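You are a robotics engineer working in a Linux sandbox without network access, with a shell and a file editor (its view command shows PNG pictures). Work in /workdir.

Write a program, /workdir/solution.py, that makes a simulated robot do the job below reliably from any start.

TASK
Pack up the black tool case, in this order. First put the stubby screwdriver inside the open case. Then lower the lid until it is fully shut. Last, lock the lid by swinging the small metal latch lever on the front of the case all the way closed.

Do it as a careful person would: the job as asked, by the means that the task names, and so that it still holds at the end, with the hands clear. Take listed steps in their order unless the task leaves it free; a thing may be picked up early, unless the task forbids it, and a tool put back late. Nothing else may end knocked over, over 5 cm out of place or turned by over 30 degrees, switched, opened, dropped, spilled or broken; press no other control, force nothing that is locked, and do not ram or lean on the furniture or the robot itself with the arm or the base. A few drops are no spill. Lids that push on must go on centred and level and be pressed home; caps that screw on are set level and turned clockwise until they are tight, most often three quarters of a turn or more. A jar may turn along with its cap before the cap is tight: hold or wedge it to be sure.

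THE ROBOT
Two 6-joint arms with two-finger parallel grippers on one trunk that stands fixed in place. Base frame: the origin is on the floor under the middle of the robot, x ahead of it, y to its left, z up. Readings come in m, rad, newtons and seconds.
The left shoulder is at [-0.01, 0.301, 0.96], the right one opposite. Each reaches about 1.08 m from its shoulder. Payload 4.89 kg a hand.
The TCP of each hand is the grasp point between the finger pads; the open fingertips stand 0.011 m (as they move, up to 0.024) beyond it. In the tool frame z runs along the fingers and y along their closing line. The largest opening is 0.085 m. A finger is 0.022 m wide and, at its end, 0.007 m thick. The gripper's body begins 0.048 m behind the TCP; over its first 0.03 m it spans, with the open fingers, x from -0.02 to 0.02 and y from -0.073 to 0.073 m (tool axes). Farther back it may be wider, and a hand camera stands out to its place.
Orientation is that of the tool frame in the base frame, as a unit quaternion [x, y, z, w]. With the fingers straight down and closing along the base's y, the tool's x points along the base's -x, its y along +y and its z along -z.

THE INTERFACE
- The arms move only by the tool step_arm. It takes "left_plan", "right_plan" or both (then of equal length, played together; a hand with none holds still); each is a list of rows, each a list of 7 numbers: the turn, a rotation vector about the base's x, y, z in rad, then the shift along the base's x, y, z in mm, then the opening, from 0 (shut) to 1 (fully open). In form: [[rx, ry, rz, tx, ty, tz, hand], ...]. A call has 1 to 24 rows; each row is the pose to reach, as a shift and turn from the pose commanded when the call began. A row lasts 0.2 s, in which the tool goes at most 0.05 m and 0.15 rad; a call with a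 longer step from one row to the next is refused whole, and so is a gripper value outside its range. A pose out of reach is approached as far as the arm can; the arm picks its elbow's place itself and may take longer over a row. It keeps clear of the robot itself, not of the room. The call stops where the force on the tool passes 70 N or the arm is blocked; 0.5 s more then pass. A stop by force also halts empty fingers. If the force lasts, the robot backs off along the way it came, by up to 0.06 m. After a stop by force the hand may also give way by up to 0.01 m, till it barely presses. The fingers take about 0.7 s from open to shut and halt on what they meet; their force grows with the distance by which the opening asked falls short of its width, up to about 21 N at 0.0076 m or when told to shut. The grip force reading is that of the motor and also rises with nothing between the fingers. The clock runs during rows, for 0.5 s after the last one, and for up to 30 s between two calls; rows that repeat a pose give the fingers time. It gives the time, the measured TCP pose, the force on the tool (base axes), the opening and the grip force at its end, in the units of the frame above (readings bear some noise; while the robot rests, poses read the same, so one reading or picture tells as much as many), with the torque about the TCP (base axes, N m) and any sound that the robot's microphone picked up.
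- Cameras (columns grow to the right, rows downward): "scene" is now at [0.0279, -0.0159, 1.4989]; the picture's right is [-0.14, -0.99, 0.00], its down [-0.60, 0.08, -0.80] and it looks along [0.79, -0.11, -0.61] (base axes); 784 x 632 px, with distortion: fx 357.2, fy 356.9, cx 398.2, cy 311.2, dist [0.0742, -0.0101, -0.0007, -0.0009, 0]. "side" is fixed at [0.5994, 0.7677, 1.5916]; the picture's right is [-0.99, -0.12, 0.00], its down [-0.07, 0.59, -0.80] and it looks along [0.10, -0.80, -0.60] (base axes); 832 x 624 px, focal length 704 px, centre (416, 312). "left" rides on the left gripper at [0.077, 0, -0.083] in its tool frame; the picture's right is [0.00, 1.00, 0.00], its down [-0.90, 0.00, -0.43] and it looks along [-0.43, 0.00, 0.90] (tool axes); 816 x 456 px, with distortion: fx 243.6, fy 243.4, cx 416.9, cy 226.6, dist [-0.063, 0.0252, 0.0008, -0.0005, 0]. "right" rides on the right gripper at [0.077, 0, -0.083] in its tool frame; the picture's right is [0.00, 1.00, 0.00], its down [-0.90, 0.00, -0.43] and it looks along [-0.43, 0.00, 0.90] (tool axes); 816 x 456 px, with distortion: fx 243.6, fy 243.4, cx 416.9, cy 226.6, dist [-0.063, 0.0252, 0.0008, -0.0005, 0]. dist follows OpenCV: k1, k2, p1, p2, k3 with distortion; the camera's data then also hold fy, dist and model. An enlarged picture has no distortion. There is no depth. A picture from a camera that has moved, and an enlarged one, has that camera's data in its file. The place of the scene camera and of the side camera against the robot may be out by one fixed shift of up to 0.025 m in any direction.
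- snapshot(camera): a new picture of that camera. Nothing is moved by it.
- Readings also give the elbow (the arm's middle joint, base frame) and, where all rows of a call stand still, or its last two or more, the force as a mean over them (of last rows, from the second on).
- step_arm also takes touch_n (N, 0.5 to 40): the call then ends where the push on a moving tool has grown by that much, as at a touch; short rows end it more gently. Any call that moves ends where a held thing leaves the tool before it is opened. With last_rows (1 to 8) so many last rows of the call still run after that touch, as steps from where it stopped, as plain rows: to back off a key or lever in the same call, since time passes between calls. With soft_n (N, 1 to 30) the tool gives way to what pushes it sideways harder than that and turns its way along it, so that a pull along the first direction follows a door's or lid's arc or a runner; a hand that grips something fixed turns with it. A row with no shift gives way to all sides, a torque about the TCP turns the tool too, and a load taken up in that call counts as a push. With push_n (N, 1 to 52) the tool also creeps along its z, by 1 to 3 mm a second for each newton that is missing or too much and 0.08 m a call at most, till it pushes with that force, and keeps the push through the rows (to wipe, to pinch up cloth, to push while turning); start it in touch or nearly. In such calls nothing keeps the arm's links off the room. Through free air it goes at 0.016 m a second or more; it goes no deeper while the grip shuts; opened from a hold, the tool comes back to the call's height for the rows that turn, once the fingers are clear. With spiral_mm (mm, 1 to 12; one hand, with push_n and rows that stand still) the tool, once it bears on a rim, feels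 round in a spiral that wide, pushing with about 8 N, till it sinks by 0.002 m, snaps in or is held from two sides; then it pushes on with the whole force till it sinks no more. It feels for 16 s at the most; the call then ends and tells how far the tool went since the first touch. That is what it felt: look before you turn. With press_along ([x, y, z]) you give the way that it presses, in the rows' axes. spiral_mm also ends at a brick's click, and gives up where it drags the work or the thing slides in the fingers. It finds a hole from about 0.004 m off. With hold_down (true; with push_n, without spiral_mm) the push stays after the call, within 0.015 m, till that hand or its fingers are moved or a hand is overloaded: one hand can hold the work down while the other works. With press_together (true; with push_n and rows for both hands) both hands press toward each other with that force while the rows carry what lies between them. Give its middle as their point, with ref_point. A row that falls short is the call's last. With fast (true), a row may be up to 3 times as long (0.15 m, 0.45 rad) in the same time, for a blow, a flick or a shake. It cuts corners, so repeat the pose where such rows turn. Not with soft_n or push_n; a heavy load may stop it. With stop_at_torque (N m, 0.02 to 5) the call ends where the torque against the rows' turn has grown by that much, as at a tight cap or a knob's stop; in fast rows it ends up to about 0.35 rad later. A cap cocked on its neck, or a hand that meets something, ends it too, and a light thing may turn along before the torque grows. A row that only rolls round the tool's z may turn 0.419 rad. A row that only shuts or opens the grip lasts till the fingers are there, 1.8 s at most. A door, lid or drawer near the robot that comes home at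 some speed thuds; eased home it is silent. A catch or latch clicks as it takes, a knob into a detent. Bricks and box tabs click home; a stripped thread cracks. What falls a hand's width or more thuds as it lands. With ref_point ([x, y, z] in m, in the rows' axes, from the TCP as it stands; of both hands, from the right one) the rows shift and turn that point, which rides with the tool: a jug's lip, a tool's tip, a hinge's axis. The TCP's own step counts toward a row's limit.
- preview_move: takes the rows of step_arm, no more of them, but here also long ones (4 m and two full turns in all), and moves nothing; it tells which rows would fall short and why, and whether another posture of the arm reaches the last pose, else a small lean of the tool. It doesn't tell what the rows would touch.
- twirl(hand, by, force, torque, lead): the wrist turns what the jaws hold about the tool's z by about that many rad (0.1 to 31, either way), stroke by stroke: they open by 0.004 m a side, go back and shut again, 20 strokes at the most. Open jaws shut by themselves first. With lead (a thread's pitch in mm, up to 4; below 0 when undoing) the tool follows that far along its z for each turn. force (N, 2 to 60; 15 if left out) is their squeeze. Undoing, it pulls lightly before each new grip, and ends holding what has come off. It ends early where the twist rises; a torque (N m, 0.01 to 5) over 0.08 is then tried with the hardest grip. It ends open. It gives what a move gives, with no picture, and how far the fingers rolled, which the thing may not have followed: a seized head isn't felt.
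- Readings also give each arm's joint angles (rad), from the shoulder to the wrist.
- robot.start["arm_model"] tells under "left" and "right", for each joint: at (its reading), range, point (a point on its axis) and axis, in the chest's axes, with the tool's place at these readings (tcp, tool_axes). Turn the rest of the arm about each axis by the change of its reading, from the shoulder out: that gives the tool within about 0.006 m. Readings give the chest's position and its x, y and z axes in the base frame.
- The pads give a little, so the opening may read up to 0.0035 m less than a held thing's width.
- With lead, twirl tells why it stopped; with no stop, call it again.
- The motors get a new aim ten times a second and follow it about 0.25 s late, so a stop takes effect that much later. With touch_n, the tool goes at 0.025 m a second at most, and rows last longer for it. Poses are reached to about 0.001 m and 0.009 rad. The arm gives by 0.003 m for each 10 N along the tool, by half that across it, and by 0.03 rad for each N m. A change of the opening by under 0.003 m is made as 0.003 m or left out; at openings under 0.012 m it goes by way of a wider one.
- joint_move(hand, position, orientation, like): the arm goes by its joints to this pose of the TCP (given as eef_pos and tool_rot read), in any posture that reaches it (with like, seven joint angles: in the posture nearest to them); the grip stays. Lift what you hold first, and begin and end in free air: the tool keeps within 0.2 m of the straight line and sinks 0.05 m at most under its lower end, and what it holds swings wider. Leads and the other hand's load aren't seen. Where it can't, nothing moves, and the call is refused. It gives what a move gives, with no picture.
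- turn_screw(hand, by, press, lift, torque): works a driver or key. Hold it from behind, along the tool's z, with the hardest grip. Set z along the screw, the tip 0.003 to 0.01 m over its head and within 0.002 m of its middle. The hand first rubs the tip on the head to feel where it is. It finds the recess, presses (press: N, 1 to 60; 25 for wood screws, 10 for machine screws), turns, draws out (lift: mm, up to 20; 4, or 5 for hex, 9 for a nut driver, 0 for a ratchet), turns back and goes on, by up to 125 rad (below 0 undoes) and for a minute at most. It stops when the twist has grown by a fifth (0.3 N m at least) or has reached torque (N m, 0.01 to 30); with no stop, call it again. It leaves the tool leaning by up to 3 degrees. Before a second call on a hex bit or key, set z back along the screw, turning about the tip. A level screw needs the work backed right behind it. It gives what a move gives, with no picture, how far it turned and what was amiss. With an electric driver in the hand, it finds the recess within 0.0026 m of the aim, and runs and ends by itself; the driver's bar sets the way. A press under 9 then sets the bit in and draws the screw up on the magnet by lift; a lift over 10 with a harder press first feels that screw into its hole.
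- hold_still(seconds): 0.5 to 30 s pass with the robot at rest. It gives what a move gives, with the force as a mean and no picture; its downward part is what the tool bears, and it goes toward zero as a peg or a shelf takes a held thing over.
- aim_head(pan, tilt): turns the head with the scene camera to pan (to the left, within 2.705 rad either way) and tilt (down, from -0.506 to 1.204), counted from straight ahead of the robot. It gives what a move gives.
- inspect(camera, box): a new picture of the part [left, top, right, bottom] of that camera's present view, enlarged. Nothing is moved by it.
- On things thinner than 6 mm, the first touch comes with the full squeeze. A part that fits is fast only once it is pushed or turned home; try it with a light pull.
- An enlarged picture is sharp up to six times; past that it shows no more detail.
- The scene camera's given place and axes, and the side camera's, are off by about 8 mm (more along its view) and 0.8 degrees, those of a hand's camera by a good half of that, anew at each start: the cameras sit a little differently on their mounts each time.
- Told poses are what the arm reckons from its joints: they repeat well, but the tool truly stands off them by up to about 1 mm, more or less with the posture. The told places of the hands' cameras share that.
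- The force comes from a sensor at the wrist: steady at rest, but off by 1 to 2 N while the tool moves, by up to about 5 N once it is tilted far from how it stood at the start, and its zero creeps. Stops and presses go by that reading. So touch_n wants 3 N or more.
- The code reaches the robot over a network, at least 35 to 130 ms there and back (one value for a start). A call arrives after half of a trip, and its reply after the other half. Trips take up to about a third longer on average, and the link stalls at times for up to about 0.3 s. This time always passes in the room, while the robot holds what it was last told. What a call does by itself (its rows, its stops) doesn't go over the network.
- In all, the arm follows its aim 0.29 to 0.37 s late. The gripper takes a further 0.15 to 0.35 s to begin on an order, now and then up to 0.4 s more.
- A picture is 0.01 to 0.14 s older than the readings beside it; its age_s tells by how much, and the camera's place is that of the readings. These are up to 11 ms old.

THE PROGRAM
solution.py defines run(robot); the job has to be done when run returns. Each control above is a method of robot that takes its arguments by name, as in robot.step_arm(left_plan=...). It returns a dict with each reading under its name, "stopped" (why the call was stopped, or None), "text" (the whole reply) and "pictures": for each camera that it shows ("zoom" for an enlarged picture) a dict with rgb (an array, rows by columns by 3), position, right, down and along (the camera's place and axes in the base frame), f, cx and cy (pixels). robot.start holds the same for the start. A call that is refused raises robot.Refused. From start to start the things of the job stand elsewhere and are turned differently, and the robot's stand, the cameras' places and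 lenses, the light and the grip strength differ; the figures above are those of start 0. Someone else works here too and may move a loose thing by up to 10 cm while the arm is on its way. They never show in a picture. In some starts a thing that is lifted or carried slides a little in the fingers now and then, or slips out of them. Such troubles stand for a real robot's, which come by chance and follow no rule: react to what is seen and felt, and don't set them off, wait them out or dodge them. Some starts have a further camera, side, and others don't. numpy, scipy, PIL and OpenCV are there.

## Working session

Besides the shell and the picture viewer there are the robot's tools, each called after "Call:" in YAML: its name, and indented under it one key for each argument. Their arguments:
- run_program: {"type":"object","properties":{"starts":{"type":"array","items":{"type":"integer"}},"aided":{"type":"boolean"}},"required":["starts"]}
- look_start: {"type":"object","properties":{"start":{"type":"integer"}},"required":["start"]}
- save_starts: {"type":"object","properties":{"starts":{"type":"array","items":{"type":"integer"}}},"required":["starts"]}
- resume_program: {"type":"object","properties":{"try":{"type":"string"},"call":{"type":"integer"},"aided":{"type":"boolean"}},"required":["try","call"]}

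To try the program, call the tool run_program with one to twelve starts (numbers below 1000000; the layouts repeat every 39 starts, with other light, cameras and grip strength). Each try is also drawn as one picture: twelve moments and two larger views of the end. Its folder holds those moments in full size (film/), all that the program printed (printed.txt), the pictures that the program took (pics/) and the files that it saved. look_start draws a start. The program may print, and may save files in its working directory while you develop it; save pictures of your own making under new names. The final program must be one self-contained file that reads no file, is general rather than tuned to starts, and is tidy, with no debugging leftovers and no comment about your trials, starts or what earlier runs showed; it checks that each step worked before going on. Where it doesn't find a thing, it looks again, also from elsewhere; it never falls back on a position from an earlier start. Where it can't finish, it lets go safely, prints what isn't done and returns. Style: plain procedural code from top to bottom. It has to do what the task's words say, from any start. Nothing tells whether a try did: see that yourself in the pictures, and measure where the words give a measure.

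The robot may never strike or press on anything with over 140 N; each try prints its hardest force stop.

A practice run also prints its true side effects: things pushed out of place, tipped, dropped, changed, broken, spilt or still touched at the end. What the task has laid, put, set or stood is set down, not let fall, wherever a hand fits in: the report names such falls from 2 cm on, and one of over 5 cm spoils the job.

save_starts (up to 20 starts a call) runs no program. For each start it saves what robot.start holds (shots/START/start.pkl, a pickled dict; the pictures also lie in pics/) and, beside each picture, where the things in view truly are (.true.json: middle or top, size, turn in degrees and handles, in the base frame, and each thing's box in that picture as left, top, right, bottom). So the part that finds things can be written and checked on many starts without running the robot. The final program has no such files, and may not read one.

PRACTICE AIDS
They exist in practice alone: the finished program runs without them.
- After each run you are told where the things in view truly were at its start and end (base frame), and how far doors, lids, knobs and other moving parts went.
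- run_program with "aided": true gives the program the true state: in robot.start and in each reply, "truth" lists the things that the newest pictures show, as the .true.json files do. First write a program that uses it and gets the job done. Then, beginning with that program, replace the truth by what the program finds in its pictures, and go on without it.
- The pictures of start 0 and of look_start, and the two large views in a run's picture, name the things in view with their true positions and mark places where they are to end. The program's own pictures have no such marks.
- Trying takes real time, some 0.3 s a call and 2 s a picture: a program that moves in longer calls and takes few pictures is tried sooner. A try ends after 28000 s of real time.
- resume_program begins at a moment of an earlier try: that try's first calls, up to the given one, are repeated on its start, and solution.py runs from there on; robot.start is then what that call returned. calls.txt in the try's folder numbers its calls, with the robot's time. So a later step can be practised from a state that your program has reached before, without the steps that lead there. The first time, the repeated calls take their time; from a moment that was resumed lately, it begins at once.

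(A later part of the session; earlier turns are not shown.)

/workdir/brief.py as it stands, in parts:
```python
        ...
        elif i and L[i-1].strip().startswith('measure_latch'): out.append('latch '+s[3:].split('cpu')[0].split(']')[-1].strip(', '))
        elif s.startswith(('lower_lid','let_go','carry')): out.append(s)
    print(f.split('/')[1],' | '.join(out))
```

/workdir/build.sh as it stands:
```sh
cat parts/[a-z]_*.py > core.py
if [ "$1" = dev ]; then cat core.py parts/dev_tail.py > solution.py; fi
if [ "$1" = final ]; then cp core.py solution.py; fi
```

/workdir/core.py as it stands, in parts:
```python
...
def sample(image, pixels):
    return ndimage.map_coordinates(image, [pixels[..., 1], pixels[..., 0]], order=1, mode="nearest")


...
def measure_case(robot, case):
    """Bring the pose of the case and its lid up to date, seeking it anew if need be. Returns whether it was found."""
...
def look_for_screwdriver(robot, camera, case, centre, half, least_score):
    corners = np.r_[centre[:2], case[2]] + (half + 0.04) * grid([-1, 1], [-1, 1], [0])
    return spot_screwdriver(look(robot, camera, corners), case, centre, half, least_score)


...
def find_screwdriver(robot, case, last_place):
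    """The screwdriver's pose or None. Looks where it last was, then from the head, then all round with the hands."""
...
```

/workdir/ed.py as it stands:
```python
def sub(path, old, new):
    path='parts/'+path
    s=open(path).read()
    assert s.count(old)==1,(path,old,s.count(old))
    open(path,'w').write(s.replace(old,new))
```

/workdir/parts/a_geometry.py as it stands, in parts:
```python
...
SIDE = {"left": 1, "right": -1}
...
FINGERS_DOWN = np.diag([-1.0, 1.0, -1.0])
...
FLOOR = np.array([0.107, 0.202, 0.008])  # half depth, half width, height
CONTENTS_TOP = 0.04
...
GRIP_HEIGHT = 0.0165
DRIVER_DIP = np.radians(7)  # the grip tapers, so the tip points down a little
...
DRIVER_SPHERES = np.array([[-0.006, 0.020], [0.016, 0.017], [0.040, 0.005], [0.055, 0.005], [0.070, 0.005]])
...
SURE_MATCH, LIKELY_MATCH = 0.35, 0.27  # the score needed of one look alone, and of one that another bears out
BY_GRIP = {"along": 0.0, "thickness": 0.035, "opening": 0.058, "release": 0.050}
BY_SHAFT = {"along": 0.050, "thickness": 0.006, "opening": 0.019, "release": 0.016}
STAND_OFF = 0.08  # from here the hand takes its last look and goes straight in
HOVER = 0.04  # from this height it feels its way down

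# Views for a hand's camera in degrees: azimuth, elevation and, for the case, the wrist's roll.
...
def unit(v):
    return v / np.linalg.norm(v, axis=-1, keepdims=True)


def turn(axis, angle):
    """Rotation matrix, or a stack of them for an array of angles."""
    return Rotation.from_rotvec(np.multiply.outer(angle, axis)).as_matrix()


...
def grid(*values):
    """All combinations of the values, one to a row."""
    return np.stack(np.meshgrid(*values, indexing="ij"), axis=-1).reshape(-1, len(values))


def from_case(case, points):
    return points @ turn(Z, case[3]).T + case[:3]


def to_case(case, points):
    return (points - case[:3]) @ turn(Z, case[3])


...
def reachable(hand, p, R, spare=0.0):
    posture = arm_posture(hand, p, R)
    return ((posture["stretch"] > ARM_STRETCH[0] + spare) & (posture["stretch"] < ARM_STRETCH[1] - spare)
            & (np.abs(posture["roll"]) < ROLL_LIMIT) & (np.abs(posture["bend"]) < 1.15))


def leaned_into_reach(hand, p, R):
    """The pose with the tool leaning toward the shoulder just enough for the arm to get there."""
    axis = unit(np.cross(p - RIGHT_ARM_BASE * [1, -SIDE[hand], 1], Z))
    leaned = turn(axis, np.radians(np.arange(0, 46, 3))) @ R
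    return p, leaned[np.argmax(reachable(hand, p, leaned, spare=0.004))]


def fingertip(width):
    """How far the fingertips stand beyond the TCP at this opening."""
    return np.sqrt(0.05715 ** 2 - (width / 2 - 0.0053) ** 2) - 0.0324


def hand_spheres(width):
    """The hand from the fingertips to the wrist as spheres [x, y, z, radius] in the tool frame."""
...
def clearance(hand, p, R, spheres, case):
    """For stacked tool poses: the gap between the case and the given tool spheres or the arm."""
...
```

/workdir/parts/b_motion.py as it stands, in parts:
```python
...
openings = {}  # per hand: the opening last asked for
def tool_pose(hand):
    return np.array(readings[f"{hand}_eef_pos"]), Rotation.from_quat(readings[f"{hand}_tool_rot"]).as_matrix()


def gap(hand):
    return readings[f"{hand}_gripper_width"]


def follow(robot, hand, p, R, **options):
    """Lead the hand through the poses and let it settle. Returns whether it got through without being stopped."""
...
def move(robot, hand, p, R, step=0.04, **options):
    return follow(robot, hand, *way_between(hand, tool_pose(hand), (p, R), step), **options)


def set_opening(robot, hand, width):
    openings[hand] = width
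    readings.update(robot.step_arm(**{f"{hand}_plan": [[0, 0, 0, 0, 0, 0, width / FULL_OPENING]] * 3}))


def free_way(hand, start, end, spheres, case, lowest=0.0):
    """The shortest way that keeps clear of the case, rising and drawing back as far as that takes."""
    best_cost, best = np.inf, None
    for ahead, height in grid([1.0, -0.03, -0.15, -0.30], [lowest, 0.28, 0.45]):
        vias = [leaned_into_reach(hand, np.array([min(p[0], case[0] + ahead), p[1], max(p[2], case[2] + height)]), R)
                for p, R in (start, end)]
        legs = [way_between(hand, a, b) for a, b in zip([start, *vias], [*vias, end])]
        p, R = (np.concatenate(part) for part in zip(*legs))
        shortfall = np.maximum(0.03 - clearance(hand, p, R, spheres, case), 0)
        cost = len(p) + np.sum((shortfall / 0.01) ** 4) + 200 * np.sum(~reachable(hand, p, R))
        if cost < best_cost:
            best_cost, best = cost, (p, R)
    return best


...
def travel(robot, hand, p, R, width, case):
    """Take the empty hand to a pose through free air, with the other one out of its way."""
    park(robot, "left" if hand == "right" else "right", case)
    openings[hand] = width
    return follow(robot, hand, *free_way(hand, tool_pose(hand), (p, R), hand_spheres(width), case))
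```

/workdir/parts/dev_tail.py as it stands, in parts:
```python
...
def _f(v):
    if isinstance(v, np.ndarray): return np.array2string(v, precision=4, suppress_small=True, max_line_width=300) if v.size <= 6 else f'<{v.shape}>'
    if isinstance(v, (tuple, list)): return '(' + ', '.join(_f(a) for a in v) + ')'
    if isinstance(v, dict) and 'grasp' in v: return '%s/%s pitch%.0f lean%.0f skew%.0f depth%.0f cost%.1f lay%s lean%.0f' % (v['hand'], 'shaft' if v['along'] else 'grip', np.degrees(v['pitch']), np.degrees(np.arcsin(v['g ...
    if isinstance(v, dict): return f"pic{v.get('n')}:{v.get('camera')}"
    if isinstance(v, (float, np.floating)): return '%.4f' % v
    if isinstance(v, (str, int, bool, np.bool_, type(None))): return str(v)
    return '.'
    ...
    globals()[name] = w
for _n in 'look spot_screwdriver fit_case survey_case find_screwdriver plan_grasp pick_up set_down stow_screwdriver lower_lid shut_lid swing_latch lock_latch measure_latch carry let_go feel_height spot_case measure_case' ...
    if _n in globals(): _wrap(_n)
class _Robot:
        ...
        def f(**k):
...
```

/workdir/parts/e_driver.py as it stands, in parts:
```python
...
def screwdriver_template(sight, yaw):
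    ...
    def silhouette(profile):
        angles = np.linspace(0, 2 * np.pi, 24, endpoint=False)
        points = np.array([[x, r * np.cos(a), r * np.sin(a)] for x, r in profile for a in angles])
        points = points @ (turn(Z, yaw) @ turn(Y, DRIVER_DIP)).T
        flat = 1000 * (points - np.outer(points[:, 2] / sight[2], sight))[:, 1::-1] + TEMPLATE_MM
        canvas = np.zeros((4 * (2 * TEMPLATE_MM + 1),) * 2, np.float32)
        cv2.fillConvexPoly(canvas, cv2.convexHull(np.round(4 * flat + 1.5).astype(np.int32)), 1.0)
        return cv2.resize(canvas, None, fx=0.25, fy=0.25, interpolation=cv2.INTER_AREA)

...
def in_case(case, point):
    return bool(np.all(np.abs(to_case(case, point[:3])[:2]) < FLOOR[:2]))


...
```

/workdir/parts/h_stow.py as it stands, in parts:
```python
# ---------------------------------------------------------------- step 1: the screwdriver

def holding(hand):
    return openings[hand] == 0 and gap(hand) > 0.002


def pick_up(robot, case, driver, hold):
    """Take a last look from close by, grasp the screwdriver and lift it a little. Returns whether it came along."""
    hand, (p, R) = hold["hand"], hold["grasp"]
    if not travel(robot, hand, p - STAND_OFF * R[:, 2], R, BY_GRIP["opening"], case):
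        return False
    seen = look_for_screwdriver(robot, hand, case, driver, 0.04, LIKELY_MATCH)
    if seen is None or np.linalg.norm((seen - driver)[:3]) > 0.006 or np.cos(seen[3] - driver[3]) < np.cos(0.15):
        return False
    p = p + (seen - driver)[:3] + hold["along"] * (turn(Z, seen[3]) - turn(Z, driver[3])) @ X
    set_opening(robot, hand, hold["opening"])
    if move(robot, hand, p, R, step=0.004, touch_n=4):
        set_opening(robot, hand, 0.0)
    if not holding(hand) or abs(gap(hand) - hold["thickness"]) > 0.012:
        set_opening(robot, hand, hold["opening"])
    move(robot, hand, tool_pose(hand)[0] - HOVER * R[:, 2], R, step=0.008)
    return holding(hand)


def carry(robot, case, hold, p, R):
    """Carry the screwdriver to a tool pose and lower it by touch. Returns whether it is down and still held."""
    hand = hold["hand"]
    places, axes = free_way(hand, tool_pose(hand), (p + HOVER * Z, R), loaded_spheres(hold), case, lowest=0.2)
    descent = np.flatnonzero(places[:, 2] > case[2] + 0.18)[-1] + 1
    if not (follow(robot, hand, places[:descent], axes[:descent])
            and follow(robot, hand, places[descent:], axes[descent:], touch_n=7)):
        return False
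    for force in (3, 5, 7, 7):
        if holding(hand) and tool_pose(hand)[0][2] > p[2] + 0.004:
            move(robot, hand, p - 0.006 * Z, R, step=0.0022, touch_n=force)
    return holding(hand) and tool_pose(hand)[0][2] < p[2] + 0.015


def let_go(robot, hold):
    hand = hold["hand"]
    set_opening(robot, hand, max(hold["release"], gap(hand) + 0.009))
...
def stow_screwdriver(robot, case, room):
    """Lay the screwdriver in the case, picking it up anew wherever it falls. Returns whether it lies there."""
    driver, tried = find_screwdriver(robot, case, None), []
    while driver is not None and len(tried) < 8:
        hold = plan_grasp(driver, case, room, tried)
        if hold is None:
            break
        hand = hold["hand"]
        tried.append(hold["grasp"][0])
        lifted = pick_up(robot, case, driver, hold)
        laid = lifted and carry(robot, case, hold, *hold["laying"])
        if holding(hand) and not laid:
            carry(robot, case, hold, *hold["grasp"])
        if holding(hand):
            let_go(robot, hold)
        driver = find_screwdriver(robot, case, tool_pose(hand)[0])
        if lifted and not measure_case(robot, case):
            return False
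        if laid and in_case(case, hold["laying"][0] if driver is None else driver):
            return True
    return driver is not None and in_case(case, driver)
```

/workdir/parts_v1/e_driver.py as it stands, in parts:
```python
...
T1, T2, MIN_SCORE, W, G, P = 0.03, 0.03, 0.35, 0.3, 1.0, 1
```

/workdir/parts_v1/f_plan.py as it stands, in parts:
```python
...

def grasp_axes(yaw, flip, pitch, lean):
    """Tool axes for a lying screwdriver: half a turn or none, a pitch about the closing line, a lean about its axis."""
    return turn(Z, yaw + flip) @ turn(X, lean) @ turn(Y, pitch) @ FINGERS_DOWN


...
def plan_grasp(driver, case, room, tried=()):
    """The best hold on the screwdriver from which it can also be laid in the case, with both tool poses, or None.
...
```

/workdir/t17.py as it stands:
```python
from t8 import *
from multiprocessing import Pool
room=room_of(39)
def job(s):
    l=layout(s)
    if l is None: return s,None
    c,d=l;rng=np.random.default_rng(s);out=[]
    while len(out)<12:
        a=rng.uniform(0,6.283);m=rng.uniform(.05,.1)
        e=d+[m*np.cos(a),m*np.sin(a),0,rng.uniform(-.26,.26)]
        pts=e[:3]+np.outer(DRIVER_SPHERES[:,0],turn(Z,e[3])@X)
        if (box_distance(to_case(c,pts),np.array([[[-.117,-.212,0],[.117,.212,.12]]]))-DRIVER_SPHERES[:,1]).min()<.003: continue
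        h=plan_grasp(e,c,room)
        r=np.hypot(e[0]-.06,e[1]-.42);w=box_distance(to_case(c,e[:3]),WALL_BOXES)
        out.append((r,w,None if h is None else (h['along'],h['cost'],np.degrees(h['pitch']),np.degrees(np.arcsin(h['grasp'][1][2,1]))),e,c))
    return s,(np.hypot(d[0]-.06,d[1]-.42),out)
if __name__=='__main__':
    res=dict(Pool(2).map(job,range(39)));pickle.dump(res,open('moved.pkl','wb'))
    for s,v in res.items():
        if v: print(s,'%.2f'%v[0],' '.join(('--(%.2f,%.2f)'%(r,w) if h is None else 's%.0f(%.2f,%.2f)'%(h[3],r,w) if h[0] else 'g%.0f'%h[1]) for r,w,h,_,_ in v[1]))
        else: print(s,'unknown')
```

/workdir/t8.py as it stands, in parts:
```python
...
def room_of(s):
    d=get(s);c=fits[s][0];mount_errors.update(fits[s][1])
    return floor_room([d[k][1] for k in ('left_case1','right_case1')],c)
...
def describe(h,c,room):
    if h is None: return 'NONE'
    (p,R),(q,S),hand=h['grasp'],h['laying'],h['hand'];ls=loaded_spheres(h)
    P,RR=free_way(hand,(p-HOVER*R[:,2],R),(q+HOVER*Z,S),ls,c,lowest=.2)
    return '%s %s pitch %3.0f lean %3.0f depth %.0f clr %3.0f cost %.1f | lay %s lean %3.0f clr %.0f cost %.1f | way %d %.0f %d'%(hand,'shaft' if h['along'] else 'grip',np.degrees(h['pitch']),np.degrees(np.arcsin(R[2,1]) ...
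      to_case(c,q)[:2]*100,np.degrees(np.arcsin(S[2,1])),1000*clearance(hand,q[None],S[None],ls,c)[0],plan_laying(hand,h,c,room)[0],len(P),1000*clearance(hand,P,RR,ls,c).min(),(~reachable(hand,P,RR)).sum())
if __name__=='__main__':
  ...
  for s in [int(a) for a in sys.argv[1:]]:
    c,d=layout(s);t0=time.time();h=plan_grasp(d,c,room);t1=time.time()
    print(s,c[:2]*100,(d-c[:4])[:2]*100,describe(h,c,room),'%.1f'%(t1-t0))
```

```bash
cd /workdir && python3 - <<'EOF'
from ed import sub
sub('a_geometry.py','''BY_GRIP = {"along": 0.0, "thickness": 0.035, "opening": 0.058, "release": 0.050}
BY_SHAFT = {"along": 0.050, "thickness": 0.006, "opening": 0.019, "release": 0.016}
STAND_OFF = 0.08  # from here the hand takes its last look and goes straight in
HOVER = 0.04  # from this height it feels its way down
''','''
# Two kinds of hold. It is carried by the grip's flanks. Where it lies too far off or too near a wall for that,
# it is first drawn out by the grip's ends. The bite is how far the fingertips may reach past its axis.
BY_FLANKS = {"cost": 0, "turns": [0, 180], "pitches": range(-30, 51, 10), "along": 0.0, "span": 0.0,
             "thickness": 0.035, "opening": 0.058, "release": 0.050, "bite": (0.004, 0.02)}
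BY_ENDS = {"cost": 10, "turns": [-90, 90], "pitches": [-30, -20, 20, 30, 40, 50], "along": 0.005, "span": 0.052,
           "thickness": 0.050, "opening": 0.072, "release": 0.068, "bite": (-0.005, -0.003)}
STAND_OFF = 0.08  # from here the hand takes its last look and goes straight in
HOVER = 0.04  # from this height it feels its way down
DRAW = 0.06
''')
sub('a_geometry.py','''def from_case(case, points):''','''def driver_axes(yaw):
    return turn(Z, yaw) @ turn(Y, DRIVER_DIP)


def from_case(case, points):''')
sub('e_driver.py','''        points = points @ (turn(Z, yaw) @ turn(Y, DRIVER_DIP)).T
''','''        points = points @ driver_axes(yaw).T
''')
sub('b_motion.py','''        cost = len(p) + np.sum((shortfall / 0.01) ** 4) + 200 * np.sum(~reachable(hand, p, R))
''','''        length = np.linalg.norm(np.diff([start[0], *p], axis=0), axis=1).sum()
        cost = length / 0.03 + np.sum((shortfall / 0.01) ** 4) + 200 * np.sum(~reachable(hand, p, R))
''')
s=open('parts/f_plan.py').read()
s=s[:s.index('def grasp_axes')]+'''def grasp_axes(yaw, pitch, lean):
    """Tool axes from above: turned about the vertical, pitched about the closing line and leaning along it."""
    return turn(Z, yaw) @ turn(X, lean) @ turn(Y, pitch) @ FINGERS_DOWN


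def grasp_depth(R, widths):
    """Where along the tool the screwdriver's axis lies when the fingertips just clear the ground at these widths."""
    x, y, z = np.abs(R[:, 2]).T
    return np.max([fingertip(w) - (GRIP_HEIGHT - 0.002 - 0.011 * x - (w / 2 + 0.007) * y) / z for w in widths], axis=0)


def loaded_spheres(hold):
    """The spheres of the hand and of the screwdriver in it, whether or not the pads have turned it square."""
    axes = driver_axes(0.0)[:, 0] @ grasp_axes(hold["turn"], hold["pitch"], 0.0), hold["axis"]
    centres = [hold["depth"] * Z + np.outer(DRIVER_SPHERES[:, 0], axis) for axis in axes]
    return np.vstack([hand_spheres(hold["release"]), *(np.column_stack([c, DRIVER_SPHERES[:, 1]]) for c in centres)])


def tightness(gaps):
    """The cost of passing things at these distances."""
    return np.where(gaps > 0.002, (np.maximum(0.03 - gaps, 0) / 0.01) ** 2, np.inf)


def plan_laying(hold, case, room):
    """The cost and the tool pose of the best way to lay the held screwdriver on a free part of the case's floor."""
    hand = hold["hand"]
    x, y, yaw, lean = grid(np.arange(-0.06, 0.061, 0.01), np.arange(-0.16, 0.161, 0.02),
                           np.radians(np.arange(0, 360, 15)), np.radians(np.arange(-30, 31, 10))).T
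    R = grasp_axes(yaw, hold["pitch"], lean)
    drop = np.maximum(grasp_depth(R, (hold["thickness"], hold["release"])) - hold["depth"] - 0.002, 0)
    p = from_case(case, np.column_stack([x, y, FLOOR[2] + GRIP_HEIGHT + drop])) - hold["depth"] * R[:, :, 2]
    usable = reachable(hand, p, R, spare=0.003) & reachable(hand, p + HOVER * Z, R) & (drop < 0.008)
    if not usable.any():
        return np.inf, None
    p, R, drop, spheres = p[usable], R[usable], drop[usable], loaded_spheres(hold)
    centres = to_case(case, p[:, None] + spheres[:, :3] @ R.transpose(0, 2, 1))
    aside = sample(room, 1000 * centres[..., 1::-1] + len(room) // 2)
    free = (np.maximum(aside, centres[..., 2] - CONTENTS_TOP) - spheres[:, 3]).min(axis=1)
    cost = tightness(free + 0.008) / 2 + drop / 0.003
    p, R, cost = (values[np.argsort(cost)[:2000]] for values in (p, R, cost))
    cost += tightness(np.min([clearance(hand, p + rise * Z, R, spheres, case) for rise in (0.0, 0.15)], axis=0))
    best = np.argmin(cost)
    return cost[best], (p[best], R[best])


def plan_drawing(hold, case):
    """The cost and the tool pose of drawing the held screwdriver along the table toward the wrist."""
    p, R = hold["grasp"]
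    p = p - DRAW * unit(R[:, 2] * [1, 1, 0])
    return tightness(clearance(hold["hand"], p[None], R[None], loaded_spheres(hold), case))[0], (p, R)


def possible_holds(hand, kind, driver, case, misses):
    """The holds of one kind that the hand can take, each with its cost. Being like an earlier miss adds to that."""
    skew, turns, pitch, lean = np.radians(grid(range(-20, 21, 10), kind["turns"], kind["pitches"], range(-24, 25, 4))).T
    R, axis = grasp_axes(driver[3] + turns + skew, pitch, lean), driver_axes(driver[3])[:, 0]
    tip, slope = fingertip(kind["thickness"]), kind["span"] / 2 * (R[:, :, 2] @ axis)
    depth = np.maximum(grasp_depth(R, (kind["thickness"], kind["opening"])), tip - kind["bite"][1] - slope)
    bite = tip - depth - np.abs(slope)
    p = driver[:3] + kind["along"] * axis - depth[:, None] * R[:, :, 2]
    clear = [clearance(hand, p - back * R[:, :, 2], R, hand_spheres(kind["opening"]), case)
             for back in (0.0, STAND_OFF / 2, STAND_OFF)]
    cost = kind["cost"] + (pitch / 0.7) ** 2 + (skew / 0.25) ** 2 + (lean / 0.15) ** 2
    cost += ((bite.max() - bite) / 0.005) ** 3 + 1.5 * tightness(np.min(clear, axis=0))
    for place, axes in misses:
        likeness = 4 * (R[:, :, 1] @ axes[:, 1]) ** 2 + R[:, :, 0] @ axes[:, 0]
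        cost += 1.5 * likeness * (np.linalg.norm(driver[:3] - place) < 0.04)
    usable = (reachable(hand, p, R, spare=0.003) & reachable(hand, p - STAND_OFF * R[:, :, 2], R)
              & (bite > kind["bite"][0]))
    return [{**kind, "kind": kind, "hand": hand, "turn": turns[i], "pitch": pitch[i], "depth": depth[i],
             "axis": axis @ R[i], "cost": cost[i], "grasp": (p[i], R[i])} for i in np.flatnonzero(usable)]


def plan_hold(driver, case, room, misses):
    """The best hold on the screwdriver, with the tool poses for taking it and for putting it down, or None."""
    holds = [hold for hand in SIDE for kind in (BY_FLANKS, BY_ENDS)
             for hold in possible_holds(hand, kind, driver, case, misses)]
    best_cost, best, weighed = np.inf, None, set()
    for hold in sorted(holds, key=lambda hold: hold["cost"]):
        manner = hold["hand"], hold["turn"], hold["pitch"]
        if hold["cost"] < best_cost - 0.5 and manner not in weighed:
            weighed.add(manner)
            by_ends = hold["kind"] is BY_ENDS
            cost, hold["goal"] = plan_drawing(hold, case) if by_ends else plan_laying(hold, case, room)
            if hold["cost"] + cost < best_cost:
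                best_cost, best = hold["cost"] + cost, hold
    return best


'''
open('parts/f_plan.py','w').write(s)

open('parts/h_stow.py','w').write('''# ---------------------------------------------------------------- step 1: the screwdriver

def holding(hand):
    return openings[hand] == 0 and gap(hand) > 0.002


def grasp(robot, case, driver, hold):
    """Take a last look from close by and, if the screwdriver still lies there, grasp it. Returns whether it is held."""
    hand, (p, R) = hold["hand"], hold["grasp"]
    if not travel(robot, hand, p - STAND_OFF * R[:, 2], R, hold["opening"], case):
        return False
    seen = look_for_screwdriver(robot, hand, case, driver, 0.04, LIKELY_MATCH)
    if seen is None or np.linalg.norm((seen - driver)[:3]) > 0.006 or np.cos(seen[3] - driver[3]) < np.cos(0.15):
        return False
    if move(robot, hand, p + (seen - driver)[:3], R, step=0.004, touch_n=4):
        set_opening(robot, hand, 0.0)
        if abs(gap(hand) - hold["thickness"]) < 0.012:
            return True
    set_opening(robot, hand, hold["opening"])
    move(robot, hand, p - STAND_OFF * R[:, 2], R, step=0.012)
    return False


def draw_out(robot, hold):
    """Draw the held screwdriver to its new place, just clear of the table."""
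    hand, (p, R) = hold["hand"], hold["goal"]
    places = np.linspace(tool_pose(hand)[0], p, 14)
    places[1:-1] += 0.003 * Z
    follow(robot, hand, places, [R] * len(places), touch_n=5)


def carry(robot, case, hold, p, R):
    """Carry the screwdriver to a tool pose and lower it by touch. Returns whether it is down and still held."""
    hand = hold["hand"]
    start, axes = tool_pose(hand)
    if not move(robot, hand, start - HOVER * axes[:, 2], axes, step=0.008) or not holding(hand):
        return False
    places, axes = free_way(hand, tool_pose(hand), (p + HOVER * Z, R), loaded_spheres(hold), case, lowest=0.2)
    descent = np.flatnonzero(places[:, 2] > case[2] + 0.18)[-1] + 1
    if not (follow(robot, hand, places[:descent], axes[:descent])
            and follow(robot, hand, places[descent:], axes[descent:], touch_n=7)):
        return False
    for force in (3, 5, 7, 7):
        if holding(hand) and tool_pose(hand)[0][2] > p[2] + 0.004:
            move(robot, hand, p - 0.006 * Z, R, step=0.0022, touch_n=force)
    return holding(hand) and tool_pose(hand)[0][2] < p[2] + 0.015


def let_go(robot, hold):
    hand = hold["hand"]
    set_opening(robot, hand, max(hold["release"], gap(hand) + 0.009))
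    p, R = tool_pose(hand)
    move(robot, hand, *leaned_into_reach(hand, p + HOVER * Z, R), step=0.008)


def stow_screwdriver(robot, case, room):
    """Lay the screwdriver in the case, picking it up anew wherever it falls. Returns whether it lies there."""
    driver, misses = find_screwdriver(robot, case, None), []
    for _ in range(10):
        hold = None if driver is None else plan_hold(driver, case, room, misses)
        if hold is None or (hold["kind"] is BY_ENDS and in_case(case, driver)):
            break
        hand, laid, blocked = hold["hand"], False, False
        if not grasp(robot, case, driver, hold):
            misses.append(hold["grasp"])
        elif hold["kind"] is BY_ENDS:
            draw_out(robot, hold)
        else:
            laid = carry(robot, case, hold, *hold["goal"])
            blocked = holding(hand) and not laid
        if blocked:
            carry(robot, case, hold, *hold["grasp"])
        if holding(hand):
            let_go(robot, hold)
        driver = find_screwdriver(robot, case, tool_pose(hand)[0])
        if (laid or blocked) and not measure_case(robot, case):
            return False
        if laid and in_case(case, hold["goal"][0] if driver is None else driver):
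            return True
    return driver is not None and in_case(case, driver)


''')
s=open('parts/dev_tail.py').read()
s=s.replace("'shaft' if v['along']","'ends' if v['along']").replace("v['laying']","v['goal']").replace('plan_grasp pick_up','plan_hold grasp draw_out')
open('parts/dev_tail.py','w').write(s)
s=open('brief.py').read().replace('plan_grasp','plan_hold').replace("'carry'))","'carry','draw_out','HACK'))")
open('brief.py','w').write(s)
s=open('t17.py').read().replace('plan_grasp(e,c,room)','plan_hold(e,c,room,[])').replace("'s%.0f(%.2f,%.2f)'%(h[3],r,w)","'E%.0f(p%.0f,l%.0f,%.2f,%.2f)'%(h[1],h[2],h[3],r,w)").replace('range(39)','[0,2,9,11,12,15,20,32,33]')
open('t17.py','w').write(s)
EOF
sh build.sh dev; OMP_NUM_THREADS=1 OPENBLAS_NUM_THREADS=1 timeout 570 python3 t17.py
cat > t13.py <<'EOF'
from t8 import *
from multiprocessing import Pool
room=room_of(39)
def row(a):
    cx,x,y=a;c=np.array([cx,-.15,.76,0,np.radians(80)]);out=[]
    for yaw in range(0,360,20):
        h=plan_hold(np.r_[c[0]+x,c[1]+y,.7765,np.radians(yaw)],c,room,[])
        out.append(' --' if h is None else '%s%2.0f'%(('e' if h['along'] else 'g') if h['hand']=='left' else ('E' if h['along'] else 'G'),h['cost']))
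    return 'case %.2f rel %5.2f %.3f r %.2f '%(c[0],x,y,np.hypot(cx+x-.06,c[1]+y-.42))+' '.join(out)
if __name__=='__main__':
  J=[(.87,.03,.211+d) for d in (.02,.03,.04,.06)]+[(.97,.03,.251),(.97,.03,.35),(.97,.08,.35),(.97,.1,.35),(.97,.12,.35),(.97,.135,.35),(.92,.14,.27)]
  for r in Pool(2).map(row,J): print(r)
EOF
OMP_NUM_THREADS=1 OPENBLAS_NUM_THREADS=1 python3 t13.py
```

```text
0 0.94 E10(p-20,l0,0.91,0.10) E11(p-30,l0,1.03,0.16) g3 E11(p40,l0,1.03,0.11) E10(p-20,l0,0.98,0.11) g2 g1 E10(p-20,l0,0.99,0.21) g2 E11(p-30,l0,1.02,0.14) E10(p-20,l0,0.93,0.09) E10(p-20,l0,0.95,0.08)
2 0.91 g0 g1 g0 E12(p-30,l0,0.89,0.02) g0 g0 g1 g0 E11(p-30,l0,0.91,0.04) g0 g6 g1
9 0.97 g1 E12(p40,l0,1.05,0.06) g1 g0 g3 g3 g3 E11(p-30,l0,1.00,0.07) E11(p-30,l0,1.01,0.07) g5 g2 g1
11 0.93 g3 g6 g5 g1 g3 g14 g8 g1 g0 g22 g0 g9
12 0.83 g0 g0 g9 g0 g0 g0 g3 g0 E12(p-30,l0,0.89,0.04) g0 g1 E11(p-20,l0,0.78,0.04)
15 0.83 g0 E10(p-20,l4,0.92,0.05) g6 E13(p50,l4,0.90,0.03) E11(p-30,l0,0.79,0.03) g0 g0 g0 g0 E12(p-30,l0,0.88,0.03) g0 g0
20 0.94 g0 E10(p-20,l0,0.88,0.05) g1 g1 g0 g0 g0 g0 g0 g14 g0 g0
32 0.99 E11(p30,l0,1.02,0.21) g2 E13(p50,l-8,1.07,0.14) g2 g1 g1 E11(p40,l0,1.05,0.16) E11(p40,l0,1.04,0.12) E11(p30,l-4,1.04,0.17) g1 E12(p50,l0,1.07,0.12) E11(p40,l0,1.06,0.15)
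33 0.75 g0 g0 g0 g0 g0 g0 E14(p30,l4,0.82,0.03) g0 g0 g0 g0 g0
case 0.87 rel  0.03 0.231 r 0.91 e14 e16 e23 g16 g 9 g 9 g16  -- e16 e14 e19  -- g16 g 9 g 9 g16  -- e19
case 0.87 rel  0.03 0.241 r 0.90 e11 e13 e17 g 8 g 4 g 4 g 8 g16 e13 e11 e14 g17 g 8 g 4 g 4 g 8 g16 e14
case 0.87 rel  0.03 0.251 r 0.90 e10 e11 g 9 g 4 g 2 g 2 g 4 g 8 e11 e10 e12 g 9 g 4 g 2 g 2 g 4 g 8 e12
case 0.87 rel  0.03 0.271 r 0.89 e10 g 7 g 2 g 1 g 0 g 0 g 0 g 1 g 4 e10 g 7 g 2 g 1 g 0 g 0 g 0 g 1 g 4
case 0.97 rel  0.03 0.251 r 0.99 e12 e12 e13 e17 g 8 g 6 g 5 g 9 g14 e14 e12 e16 g17 g 8 g 6 g 6 g 8 g14
case 0.97 rel  0.03 0.350 r 0.97 g 2 g 1 g 1 g 3 e10 g 2 g 1 g 1 g 1 g 2 g 1 g 1 e10 e10 g 2 g 1 g 1 g 1
case 0.97 rel  0.08 0.350 r 1.01 g 2 g 2 g 3 e11 e11 e11 g 2 g 1 g 1 g 2 g 2 g 3 e11 e11 e11 g 3 g 1 g 1
case 0.97 rel  0.10 0.350 r 1.03 g 2 g 2 e11 e11 e11 e11 g 4 g 2 g 3 g 2 g 2 e11 e11 e11 e11 g 4 g 2 g 3
case 0.97 rel  0.12 0.350 r 1.05 g 4 g 8 e12 e11 e11 e11 g10 g 4 g 2 g 4 g 8 e12 e11 e11 e12 e14 g 4 g 2
case 0.97 rel  0.14 0.350 r 1.07  --  --  -- e12 e12 e12  --  --  --  --  --  -- e12 e12 e12  --  --  --
case 0.92 rel  0.14 0.270 r 1.04 g13 e14 e11 e12 e17 g13 g 4 g 2 g 4 g13  -- e11 e14 e18 g13 g 4 g 2 g 4
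```

```bash
cd /workdir && python3 - <<'EOF'
from ed import sub
s=open('parts/f_plan.py').read()
s=s[:s.index('def plan_hold')]+'''def best_hold(kind, driver, case, room, misses):
    """The best hold of one kind, with the tool poses for taking the screwdriver and for putting it down, or None."""
    holds = [hold for hand in SIDE for hold in possible_holds(hand, kind, driver, case, misses)]
    best_cost, best, weighed = np.inf, None, set()
    for hold in sorted(holds, key=lambda hold: hold["cost"]):
        manner = hold["hand"], hold["turn"], hold["pitch"]
        if hold["cost"] < best_cost - 0.5 and manner not in weighed:
            weighed.add(manner)
            cost, hold["goal"] = plan_drawing(hold, case) if kind is BY_ENDS else plan_laying(hold, case, room)
            if hold["cost"] + cost < best_cost:
                best_cost, best = hold["cost"] + cost, hold
    return best


def plan_hold(driver, case, room, misses):
    """The hold that is easier to take, by the flanks or by the ends, or None if there is neither."""
    kinds = [BY_FLANKS] if in_case(case, driver) else [BY_FLANKS, BY_ENDS]
    holds = [best_hold(kind, driver, case, room, misses) for kind in kinds]
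    return min(filter(None, holds), key=lambda hold: hold["cost"], default=None)


'''
open('parts/f_plan.py','w').write(s)
sub('h_stow.py','''        if hold is None or (hold["kind"] is BY_ENDS and in_case(case, driver)):
''','''        if hold is None:
''')
s=open('t8.py').read().replace("h['laying']","h['goal']").replace('plan_laying(hand,h,','plan_laying(h,').replace('plan_grasp(d,c,room)','plan_hold(d,c,room,[])').replace("'shaft'","'ENDS'").replace("way %d %.0f %d'","way %d %.0f %d back %.0f'").replace("(~reachable(hand,P,RR)).sum())","(~reachable(hand,P,RR)).sum(),100*(P[:,0].min()-c[0]))")
open('t8.py','w').write(s)
EOF
sh build.sh dev; export OMP_NUM_THREADS=1 OPENBLAS_NUM_THREADS=1; python3 t8.py $(seq 0 19) > o1 & python3 t8.py $(seq 20 38) > o2; wait; cat o1 o2
```

```text
0 [ 97. -15.] [ 0.7 36.3] left grip pitch  30 lean   0 depth 13 clr  47 cost 1.1 | lay [-2.3  8.6] lean  10 clr 9 cost 6.8 | way 51 20 0 back -2 2.2
1 [ 77. -15.] [-2.  37.6] left grip pitch   0 lean   0 depth 9 clr 105 cost 0.0 | lay [0. 2.] lean   0 clr 30 cost 0.0 | way 28 23 0 back -3 0.4
2 [ 77. -15.] [15.8 30.2] left grip pitch   0 lean  -4 depth 11 clr  36 cost 0.3 | lay [0. 2.] lean   0 clr 30 cost 0.0 | way 18 23 0 back -3 0.4
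3 [ 87. -15.] [-2.  37.6] left grip pitch -20 lean   0 depth 12 clr 145 cost 0.5 | lay [0.8 2.4] lean   0 clr 37 cost 0.3 | way 18 37 0 back -2 1.7
4 [ 92. -15.] [-14.   35.1] right grip pitch -10 lean   0 depth 11 clr  69 cost 0.1 | lay [1.9 1.9] lean   0 clr 33 cost 0.0 | way 17 33 0 back -15 1.2
5 [ 92. -15.] [-2.  37.6] left grip pitch  30 lean   0 depth 13 clr 133 cost 1.1 | lay [0.5 2.5] lean   0 clr 28 cost 0.9 | way 18 36 0 back -2 1.9
6 [92. -5.] [-2.  37.6] left grip pitch  10 lean   0 depth 11 clr  84 cost 0.1 | lay [0.8 4.1] lean -10 clr 29 cost 0.8 | way 17 35 0 back -2 2.0
7 [ 82. -15.] [-2.  37.6] left grip pitch   0 lean   0 depth 9 clr  62 cost 0.0 | lay [-2.  4.] lean   0 clr 32 cost 0.6 | way 17 35 0 back -2 0.7
8 [ 97. -15.] [-11.7  46.1] left grip pitch  30 lean   0 depth 13 clr 110 cost 1.1 | lay [-2.3  8.6] lean  10 clr 9 cost 6.8 | way 47 20 0 back -11 2.7
9 [ 92. -15.] [ 5.6 26.3] left grip pitch   0 lean  16 depth 15 clr  17 cost 8.7 | lay [-0.4  2.7] lean  30 clr 26 cost 2.0 | way 14 30 0 back -3 0.5
10 [ 77. -10.] [14.5 35. ] left grip pitch   0 lean   0 depth 9 clr  69 cost 0.0 | lay [0. 2.] lean   0 clr 30 cost 0.0 | way 19 23 0 back -3 0.5
11 [ 82. -15.] [13.3 31.7] left grip pitch   0 lean   4 depth 11 clr  55 cost 0.3 | lay [-0.2  3.9] lean -10 clr 30 cost 0.3 | way 44 36 0 back -3 0.5
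12 [82.  0.] [ 6.  29.8] left grip pitch -10 lean   0 depth 11 clr  31 cost 0.6 | lay [0.9 1.9] lean   0 clr 26 cost 0.1 | way 37 35 0 back -3 0.6
13 [ 82. -15.] [ 7.1 56.3] left grip pitch   0 lean   0 depth 9 clr 279 cost 0.0 | lay [-2.  4.] lean   0 clr 32 cost 0.6 | way 31 35 0 back -3 0.5
14 [87. -5.] [-12.5  52.1] left grip pitch   0 lean   0 depth 9 clr 260 cost 0.0 | lay [-1.  4.] lean   0 clr 27 cost 0.6 | way 31 31 0 back -12 0.6
15 [ 87. -10.] [-1.7 27.8] left grip pitch -30 lean   0 depth 13 clr  29 cost 3.1 | lay [0.8 2.6] lean   0 clr 35 cost 0.1 | way 15 30 0 back -4 0.5
16 [92. -5.] [-2.  37.6] left grip pitch  10 lean   0 depth 11 clr  84 cost 0.1 | lay [0.8 4.1] lean -10 clr 29 cost 0.8 | way 17 35 0 back -2 1.2
17 [ 92. -20.] [-2.  37.6] left grip pitch  20 lean   0 depth 12 clr 108 cost 0.5 | lay [-3.2 10.4] lean  10 clr 12 cost 5.5 | way 16 22 0 back -3 2.0
18 [ 92. -15.] [ 8.  40.1] left grip pitch  30 lean   0 depth 13 clr 102 cost 1.1 | lay [0.5 2.5] lean   0 clr 28 cost 0.9 | way 55 25 0 back 1 1.1
19 [ 77. -10.] [ 3.1 25.6] left grip pitch -20 lean   0 depth 12 clr  23 cost 1.7 | lay [-0.1  2.4] lean   0 clr 29 cost 0.1 | way 15 31 0 back -3 0.4
20 [87. -5.] [11.3 27.4] left grip pitch   0 lean  12 depth 14 clr  15 cost 8.4 | lay [0.8 2.2] lean -10 clr 28 cost 0.0 | way 38 24 0 back -3 0.5
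21 [92. -5.] [ 7.7 42.2] left grip pitch  20 lean   0 depth 12 clr  83 cost 0.5 | lay [-0.1  2.4] lean   0 clr 29 cost 0.1 | way 41 35 0 back -3 0.4
22 [82. -5.] [-6.6 46.6] left grip pitch   0 lean   0 depth 9 clr 181 cost 0.0 | lay [0. 2.] lean   0 clr 30 cost 0.0 | way 20 23 0 back -7 0.5
23 [ 97. -15.] [-2.  37.6] left grip pitch  30 lean   0 depth 13 clr 133 cost 1.1 | lay [-2.3  8.6] lean  10 clr 9 cost 6.8 | way 16 20 0 back -2 1.8
24 [ 87. -20.] [-2.7 36.6] left grip pitch  30 lean   0 depth 13 clr 123 cost 1.1 | lay [-0.2  2.6] lean   0 clr 25 cost 0.5 | way 18 32 0 back -4 1.6
25 [ 82. -10.] [-2.  37.6] left grip pitch   0 lean   0 depth 9 clr 105 cost 0.0 | lay [0. 2.] lean   0 clr 30 cost 0.0 | way 28 23 0 back -2 0.4
26 [ 82. -15.] [-2.  37.6] left grip pitch   0 lean   0 depth 9 clr  62 cost 0.0 | lay [-2.  4.] lean   0 clr 32 cost 0.6 | way 17 35 0 back -2 0.6
27 [92. -5.] [-2.  37.6] left grip pitch  10 lean   0 depth 11 clr  84 cost 0.1 | lay [0.8 4.1] lean -10 clr 29 cost 0.8 | way 17 35 0 back -2 1.1
28 [87. -5.] [-2.  37.6] left grip pitch   0 lean   0 depth 9 clr 105 cost 0.0 | lay [-1.  4.] lean   0 clr 27 cost 0.6 | way 17 31 0 back -2 0.6
29 [92.  0.] [-2.  37.6] left grip pitch -10 lean   0 depth 11 clr 125 cost 0.1 | lay [-0.1  2.2] lean   0 clr 35 cost 0.5 | way 18 40 0 back -2 0.9
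30 [ 82. -15.] [-10.2  28.8] left grip pitch -10 lean   0 depth 11 clr  38 cost 0.1 | lay [-0.   2.2] lean   0 clr 33 cost 0.2 | way 16 35 0 back -10 0.5
31 [87.  0.] [-2.  37.6] left grip pitch   0 lean   0 depth 9 clr 105 cost 0.0 | lay [0. 2.] lean   0 clr 30 cost 0.0 | way 28 23 0 back -2 0.5
32 [ 92. -15.] [10.7 35.2] left grip pitch   0 lean  20 depth 17 clr  91 cost 10.1 | lay [-1.4  6.4] lean  20 clr 21 cost 1.4 | way 17 25 0 back -3 1.2
33 [ 82. -15.] [-7.4 26.9] left grip pitch -30 lean   0 depth 13 clr  21 cost 4.2 | lay [0.8 2.6] lean   0 clr 33 cost 0.2 | way 15 37 0 back -9 0.5
34 [ 77. -10.] [ 7.7 30.9] left grip pitch   0 lean   0 depth 9 clr  30 cost 0.0 | lay [0. 2.] lean   0 clr 30 cost 0.0 | way 38 23 0 back -3 0.4
35 [ 82. -10.] [19.7 48.1] left grip pitch -10 lean   0 depth 11 clr 203 cost 0.1 | lay [-0.   2.2] lean   0 clr 33 cost 0.2 | way 23 35 0 back -3 0.6
36 [82. -5.] [-2.  37.6] left grip pitch   0 lean   0 depth 9 clr 105 cost 0.0 | lay [0. 2.] lean   0 clr 30 cost 0.0 | way 28 23 0 back -3 0.4
37 [ 82. -10.] [-15.6  51. ] left grip pitch   0 lean   0 depth 9 clr 230 cost 0.0 | lay [0. 2.] lean   0 clr 30 cost 0.0 | way 21 23 0 back -16 0.6
38 [ 87. -15.] [-2.  37.6] left grip pitch -20 lean   0 depth 12 clr 145 cost 0.5 | lay [0.8 2.4] lean   0 clr 37 cost 0.3 | way 18 37 0 back -2 1.3
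```

```bash
cd /workdir && sh build.sh dev; cat >> solution.py <<'EOF'
_draws = [0]; _plan = plan_hold; _draw = draw_out
def plan_hold(*a):
    BY_ENDS['cost'] = -100 if _draws[0] < 2 else 10
    BY_ENDS['pitches'] = [50] if _draws[0] == 1 else [-30, -20, 20, 30, 40, 50]
    return _plan(*a)
def draw_out(*a):
    _draws[0] += 1
    return _draw(*a)
def shut_lid(*a): return False
EOF
```

```text
(no output)
```

Call:
run_program:
  starts: [9,20,32,0,18,11]
  aided: true

```text
start 9: the program ran to its end; ended at 284 s after 99 calls; force stops 0; side effects: none; picture: runs/012_start9/film.png
truly, at the start (base frame, m): stubby screwdriver middle [0.994, 0.131, 0.776], turned 45.0 degrees; tool case top [0.92, -0.15, 0.768], turned -90.0 degrees; tool case lid middle [1.043, -0.15, 1.001], turned to 80.0 degrees (shut 0.0, open 105.0); tool case latch middle [0.793, -0.319, 0.858], turned to 80.0 degrees (shut 0.0, open 80.0)
truly, at the end (base frame, m): stubby screwdriver middle [0.946, -0.148, 0.784], turned -46.0 degrees; tool case top [0.92, -0.15, 0.768], turned -90.0 degrees; tool case lid middle [1.043, -0.15, 1.001], turned to 80.0 degrees (shut 0.0, open 105.0); tool case latch middle [0.793, -0.319, 0.858], turned to 80.0 degrees (shut 0.0, open 80.0)
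truly, parts that move: tool case lid turns from 0 (shut) to 105 (open) degrees: 80 at the start, 80 to 80 on the way, 80 at the end; tool case latch turns from 0 (shut) to 80 (open) degrees: 80 at the start, 80 to 80 on the way, 80 at the end
Not done: the lid is not shut and the latch is left open.

start 20: the program ran to its end; ended at 259 s after 93 calls; force stops 0; side effects: none; picture: runs/012_start20/film.png
truly, at the start (base frame, m): stubby screwdriver middle [0.957, 0.221, 0.776], turned -174.0 degrees; tool case top [0.87, -0.05, 0.768], turned -90.0 degrees; tool case lid middle [0.993, -0.05, 1.001], turned to 80.0 degrees (shut 0.0, open 105.0); tool case latch middle [0.743, -0.219, 0.858], turned to 80.0 degrees (shut 0.0, open 80.0)
truly, at the end (base frame, m): stubby screwdriver middle [0.866, -0.037, 0.784], turned -76.0 degrees; tool case top [0.87, -0.05, 0.768], turned -90.0 degrees; tool case lid middle [0.993, -0.05, 1.001], turned to 80.0 degrees (shut 0.0, open 105.0); tool case latch middle [0.743, -0.219, 0.858], turned to 80.0 degrees (shut 0.0, open 80.0)
truly, parts that move: tool case lid turns from 0 (shut) to 105 (open) degrees: 80 at the start, 80 to 80 on the way, 80 at the end; tool case latch turns from 0 (shut) to 80 (open) degrees: 80 at the start, 80 to 80 on the way, 80 at the end
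Not done: the lid is not shut and the latch is left open.

start 32: the program ran to its end; ended at 250 s after 86 calls; force stops 0; side effects: none; picture: runs/012_start32/film.png
truly, at the start (base frame, m): stubby screwdriver middle [1.021, 0.177, 0.776], turned -103.0 degrees; tool case top [0.92, -0.15, 0.768], turned -90.0 degrees; tool case lid middle [1.043, -0.15, 1.001], turned to 80.0 degrees (shut 0.0, open 105.0); tool case latch middle [0.793, -0.319, 0.858], turned to 80.0 degrees (shut 0.0, open 80.0)
truly, at the end (base frame, m): stubby screwdriver middle [0.911, -0.11, 0.784], turned 136.0 degrees; tool case top [0.92, -0.15, 0.768], turned -90.0 degrees; tool case lid middle [1.043, -0.15, 1.001], turned to 80.0 degrees (shut 0.0, open 105.0); tool case latch middle [0.793, -0.319, 0.858], turned to 80.0 degrees (shut 0.0, open 80.0)
truly, parts that move: tool case lid turns from 0 (shut) to 105 (open) degrees: 80 at the start, 80 to 80 on the way, 80 at the end; tool case latch turns from 0 (shut) to 80 (open) degrees: 80 at the start, 80 to 80 on the way, 80 at the end
Not done: the lid is not shut and the latch is left open.

start 0: the program ran to its end; ended at 254 s after 88 calls; force stops 0; side effects: none; picture: runs/012_start0/film.png
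truly, at the start (base frame, m): stubby screwdriver middle [0.99, 0.236, 0.776], turned 59.0 degrees; tool case top [0.97, -0.15, 0.768], turned -90.0 degrees; tool case lid middle [1.093, -0.15, 1.001], turned to 80.0 degrees (shut 0.0, open 105.0); tool case latch middle [0.843, -0.319, 0.858], turned to 80.0 degrees (shut 0.0, open 80.0)
truly, at the end (base frame, m): stubby screwdriver middle [0.966, -0.088, 0.784], turned -45.0 degrees; tool case top [0.97, -0.15, 0.768], turned -90.0 degrees; tool case lid middle [1.093, -0.15, 1.001], turned to 80.0 degrees (shut 0.0, open 105.0); tool case latch middle [0.843, -0.319, 0.858], turned to 80.0 degrees (shut 0.0, open 80.0)
truly, parts that move: tool case lid turns from 0 (shut) to 105 (open) degrees: 80 at the start, 80 to 80 on the way, 80 at the end; tool case latch turns from 0 (shut) to 80 (open) degrees: 80 at the start, 80 to 80 on the way, 80 at the end
Not done: the lid is not shut and the latch is left open.

start 18: the program ran to its end; ended at 430 s after 162 calls; force stops 0; side effects: none; picture: runs/012_start18/film.png
truly, at the start (base frame, m): stubby screwdriver middle [1.024, 0.262, 0.776], turned 23.0 degrees; tool case top [0.92, -0.15, 0.768], turned -90.0 degrees; tool case lid middle [1.043, -0.15, 1.001], turned to 80.0 degrees (shut 0.0, open 105.0); tool case latch middle [0.793, -0.319, 0.858], turned to 80.0 degrees (shut 0.0, open 80.0)
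truly, at the end (base frame, m): stubby screwdriver middle [0.95, -0.113, 0.784], turned 40.0 degrees; tool case top [0.92, -0.15, 0.768], turned -90.0 degrees; tool case lid middle [1.043, -0.15, 1.001], turned to 80.1 degrees (shut 0.0, open 105.0); tool case latch middle [0.793, -0.319, 0.858], turned to 80.0 degrees (shut 0.0, open 80.0)
truly, parts that move: tool case lid turns from 0 (shut) to 105 (open) degrees: 80 at the start, 80 to 80.1 on the way, 80.1 at the end; tool case latch turns from 0 (shut) to 80 (open) degrees: 80 at the start, 80 to 80 on the way, 80 at the end
Not done: the lid is not shut and the latch is left open.

start 11: the program ran to its end; ended at 246 s after 86 calls; force stops 0; side effects: none; picture: runs/012_start11/film.png
truly, at the start (base frame, m): stubby screwdriver middle [0.965, 0.19, 0.776], turned 61.0 degrees; tool case top [0.82, -0.15, 0.768], turned -90.0 degrees; tool case lid middle [0.943, -0.15, 1.001], turned to 80.0 degrees (shut 0.0, open 105.0); tool case latch middle [0.693, -0.319, 0.858], turned to 80.0 degrees (shut 0.0, open 80.0)
truly, at the end (base frame, m): stubby screwdriver middle [0.784, -0.111, 0.784], turned -133.0 degrees; tool case top [0.82, -0.15, 0.768], turned -90.0 degrees; tool case lid middle [0.943, -0.15, 1.001], turned to 80.0 degrees (shut 0.0, open 105.0); tool case latch middle [0.693, -0.319, 0.858], turned to 80.0 degrees (shut 0.0, open 80.0)
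truly, parts that move: tool case lid turns from 0 (shut) to 105 (open) degrees: 80 at the start, 80 to 80 on the way, 80 at the end; tool case latch turns from 0 (shut) to 80 (open) degrees: 80 at the start, 80 to 80 on the way, 80 at the end
Not done: the lid is not shut and the latch is left open.
```

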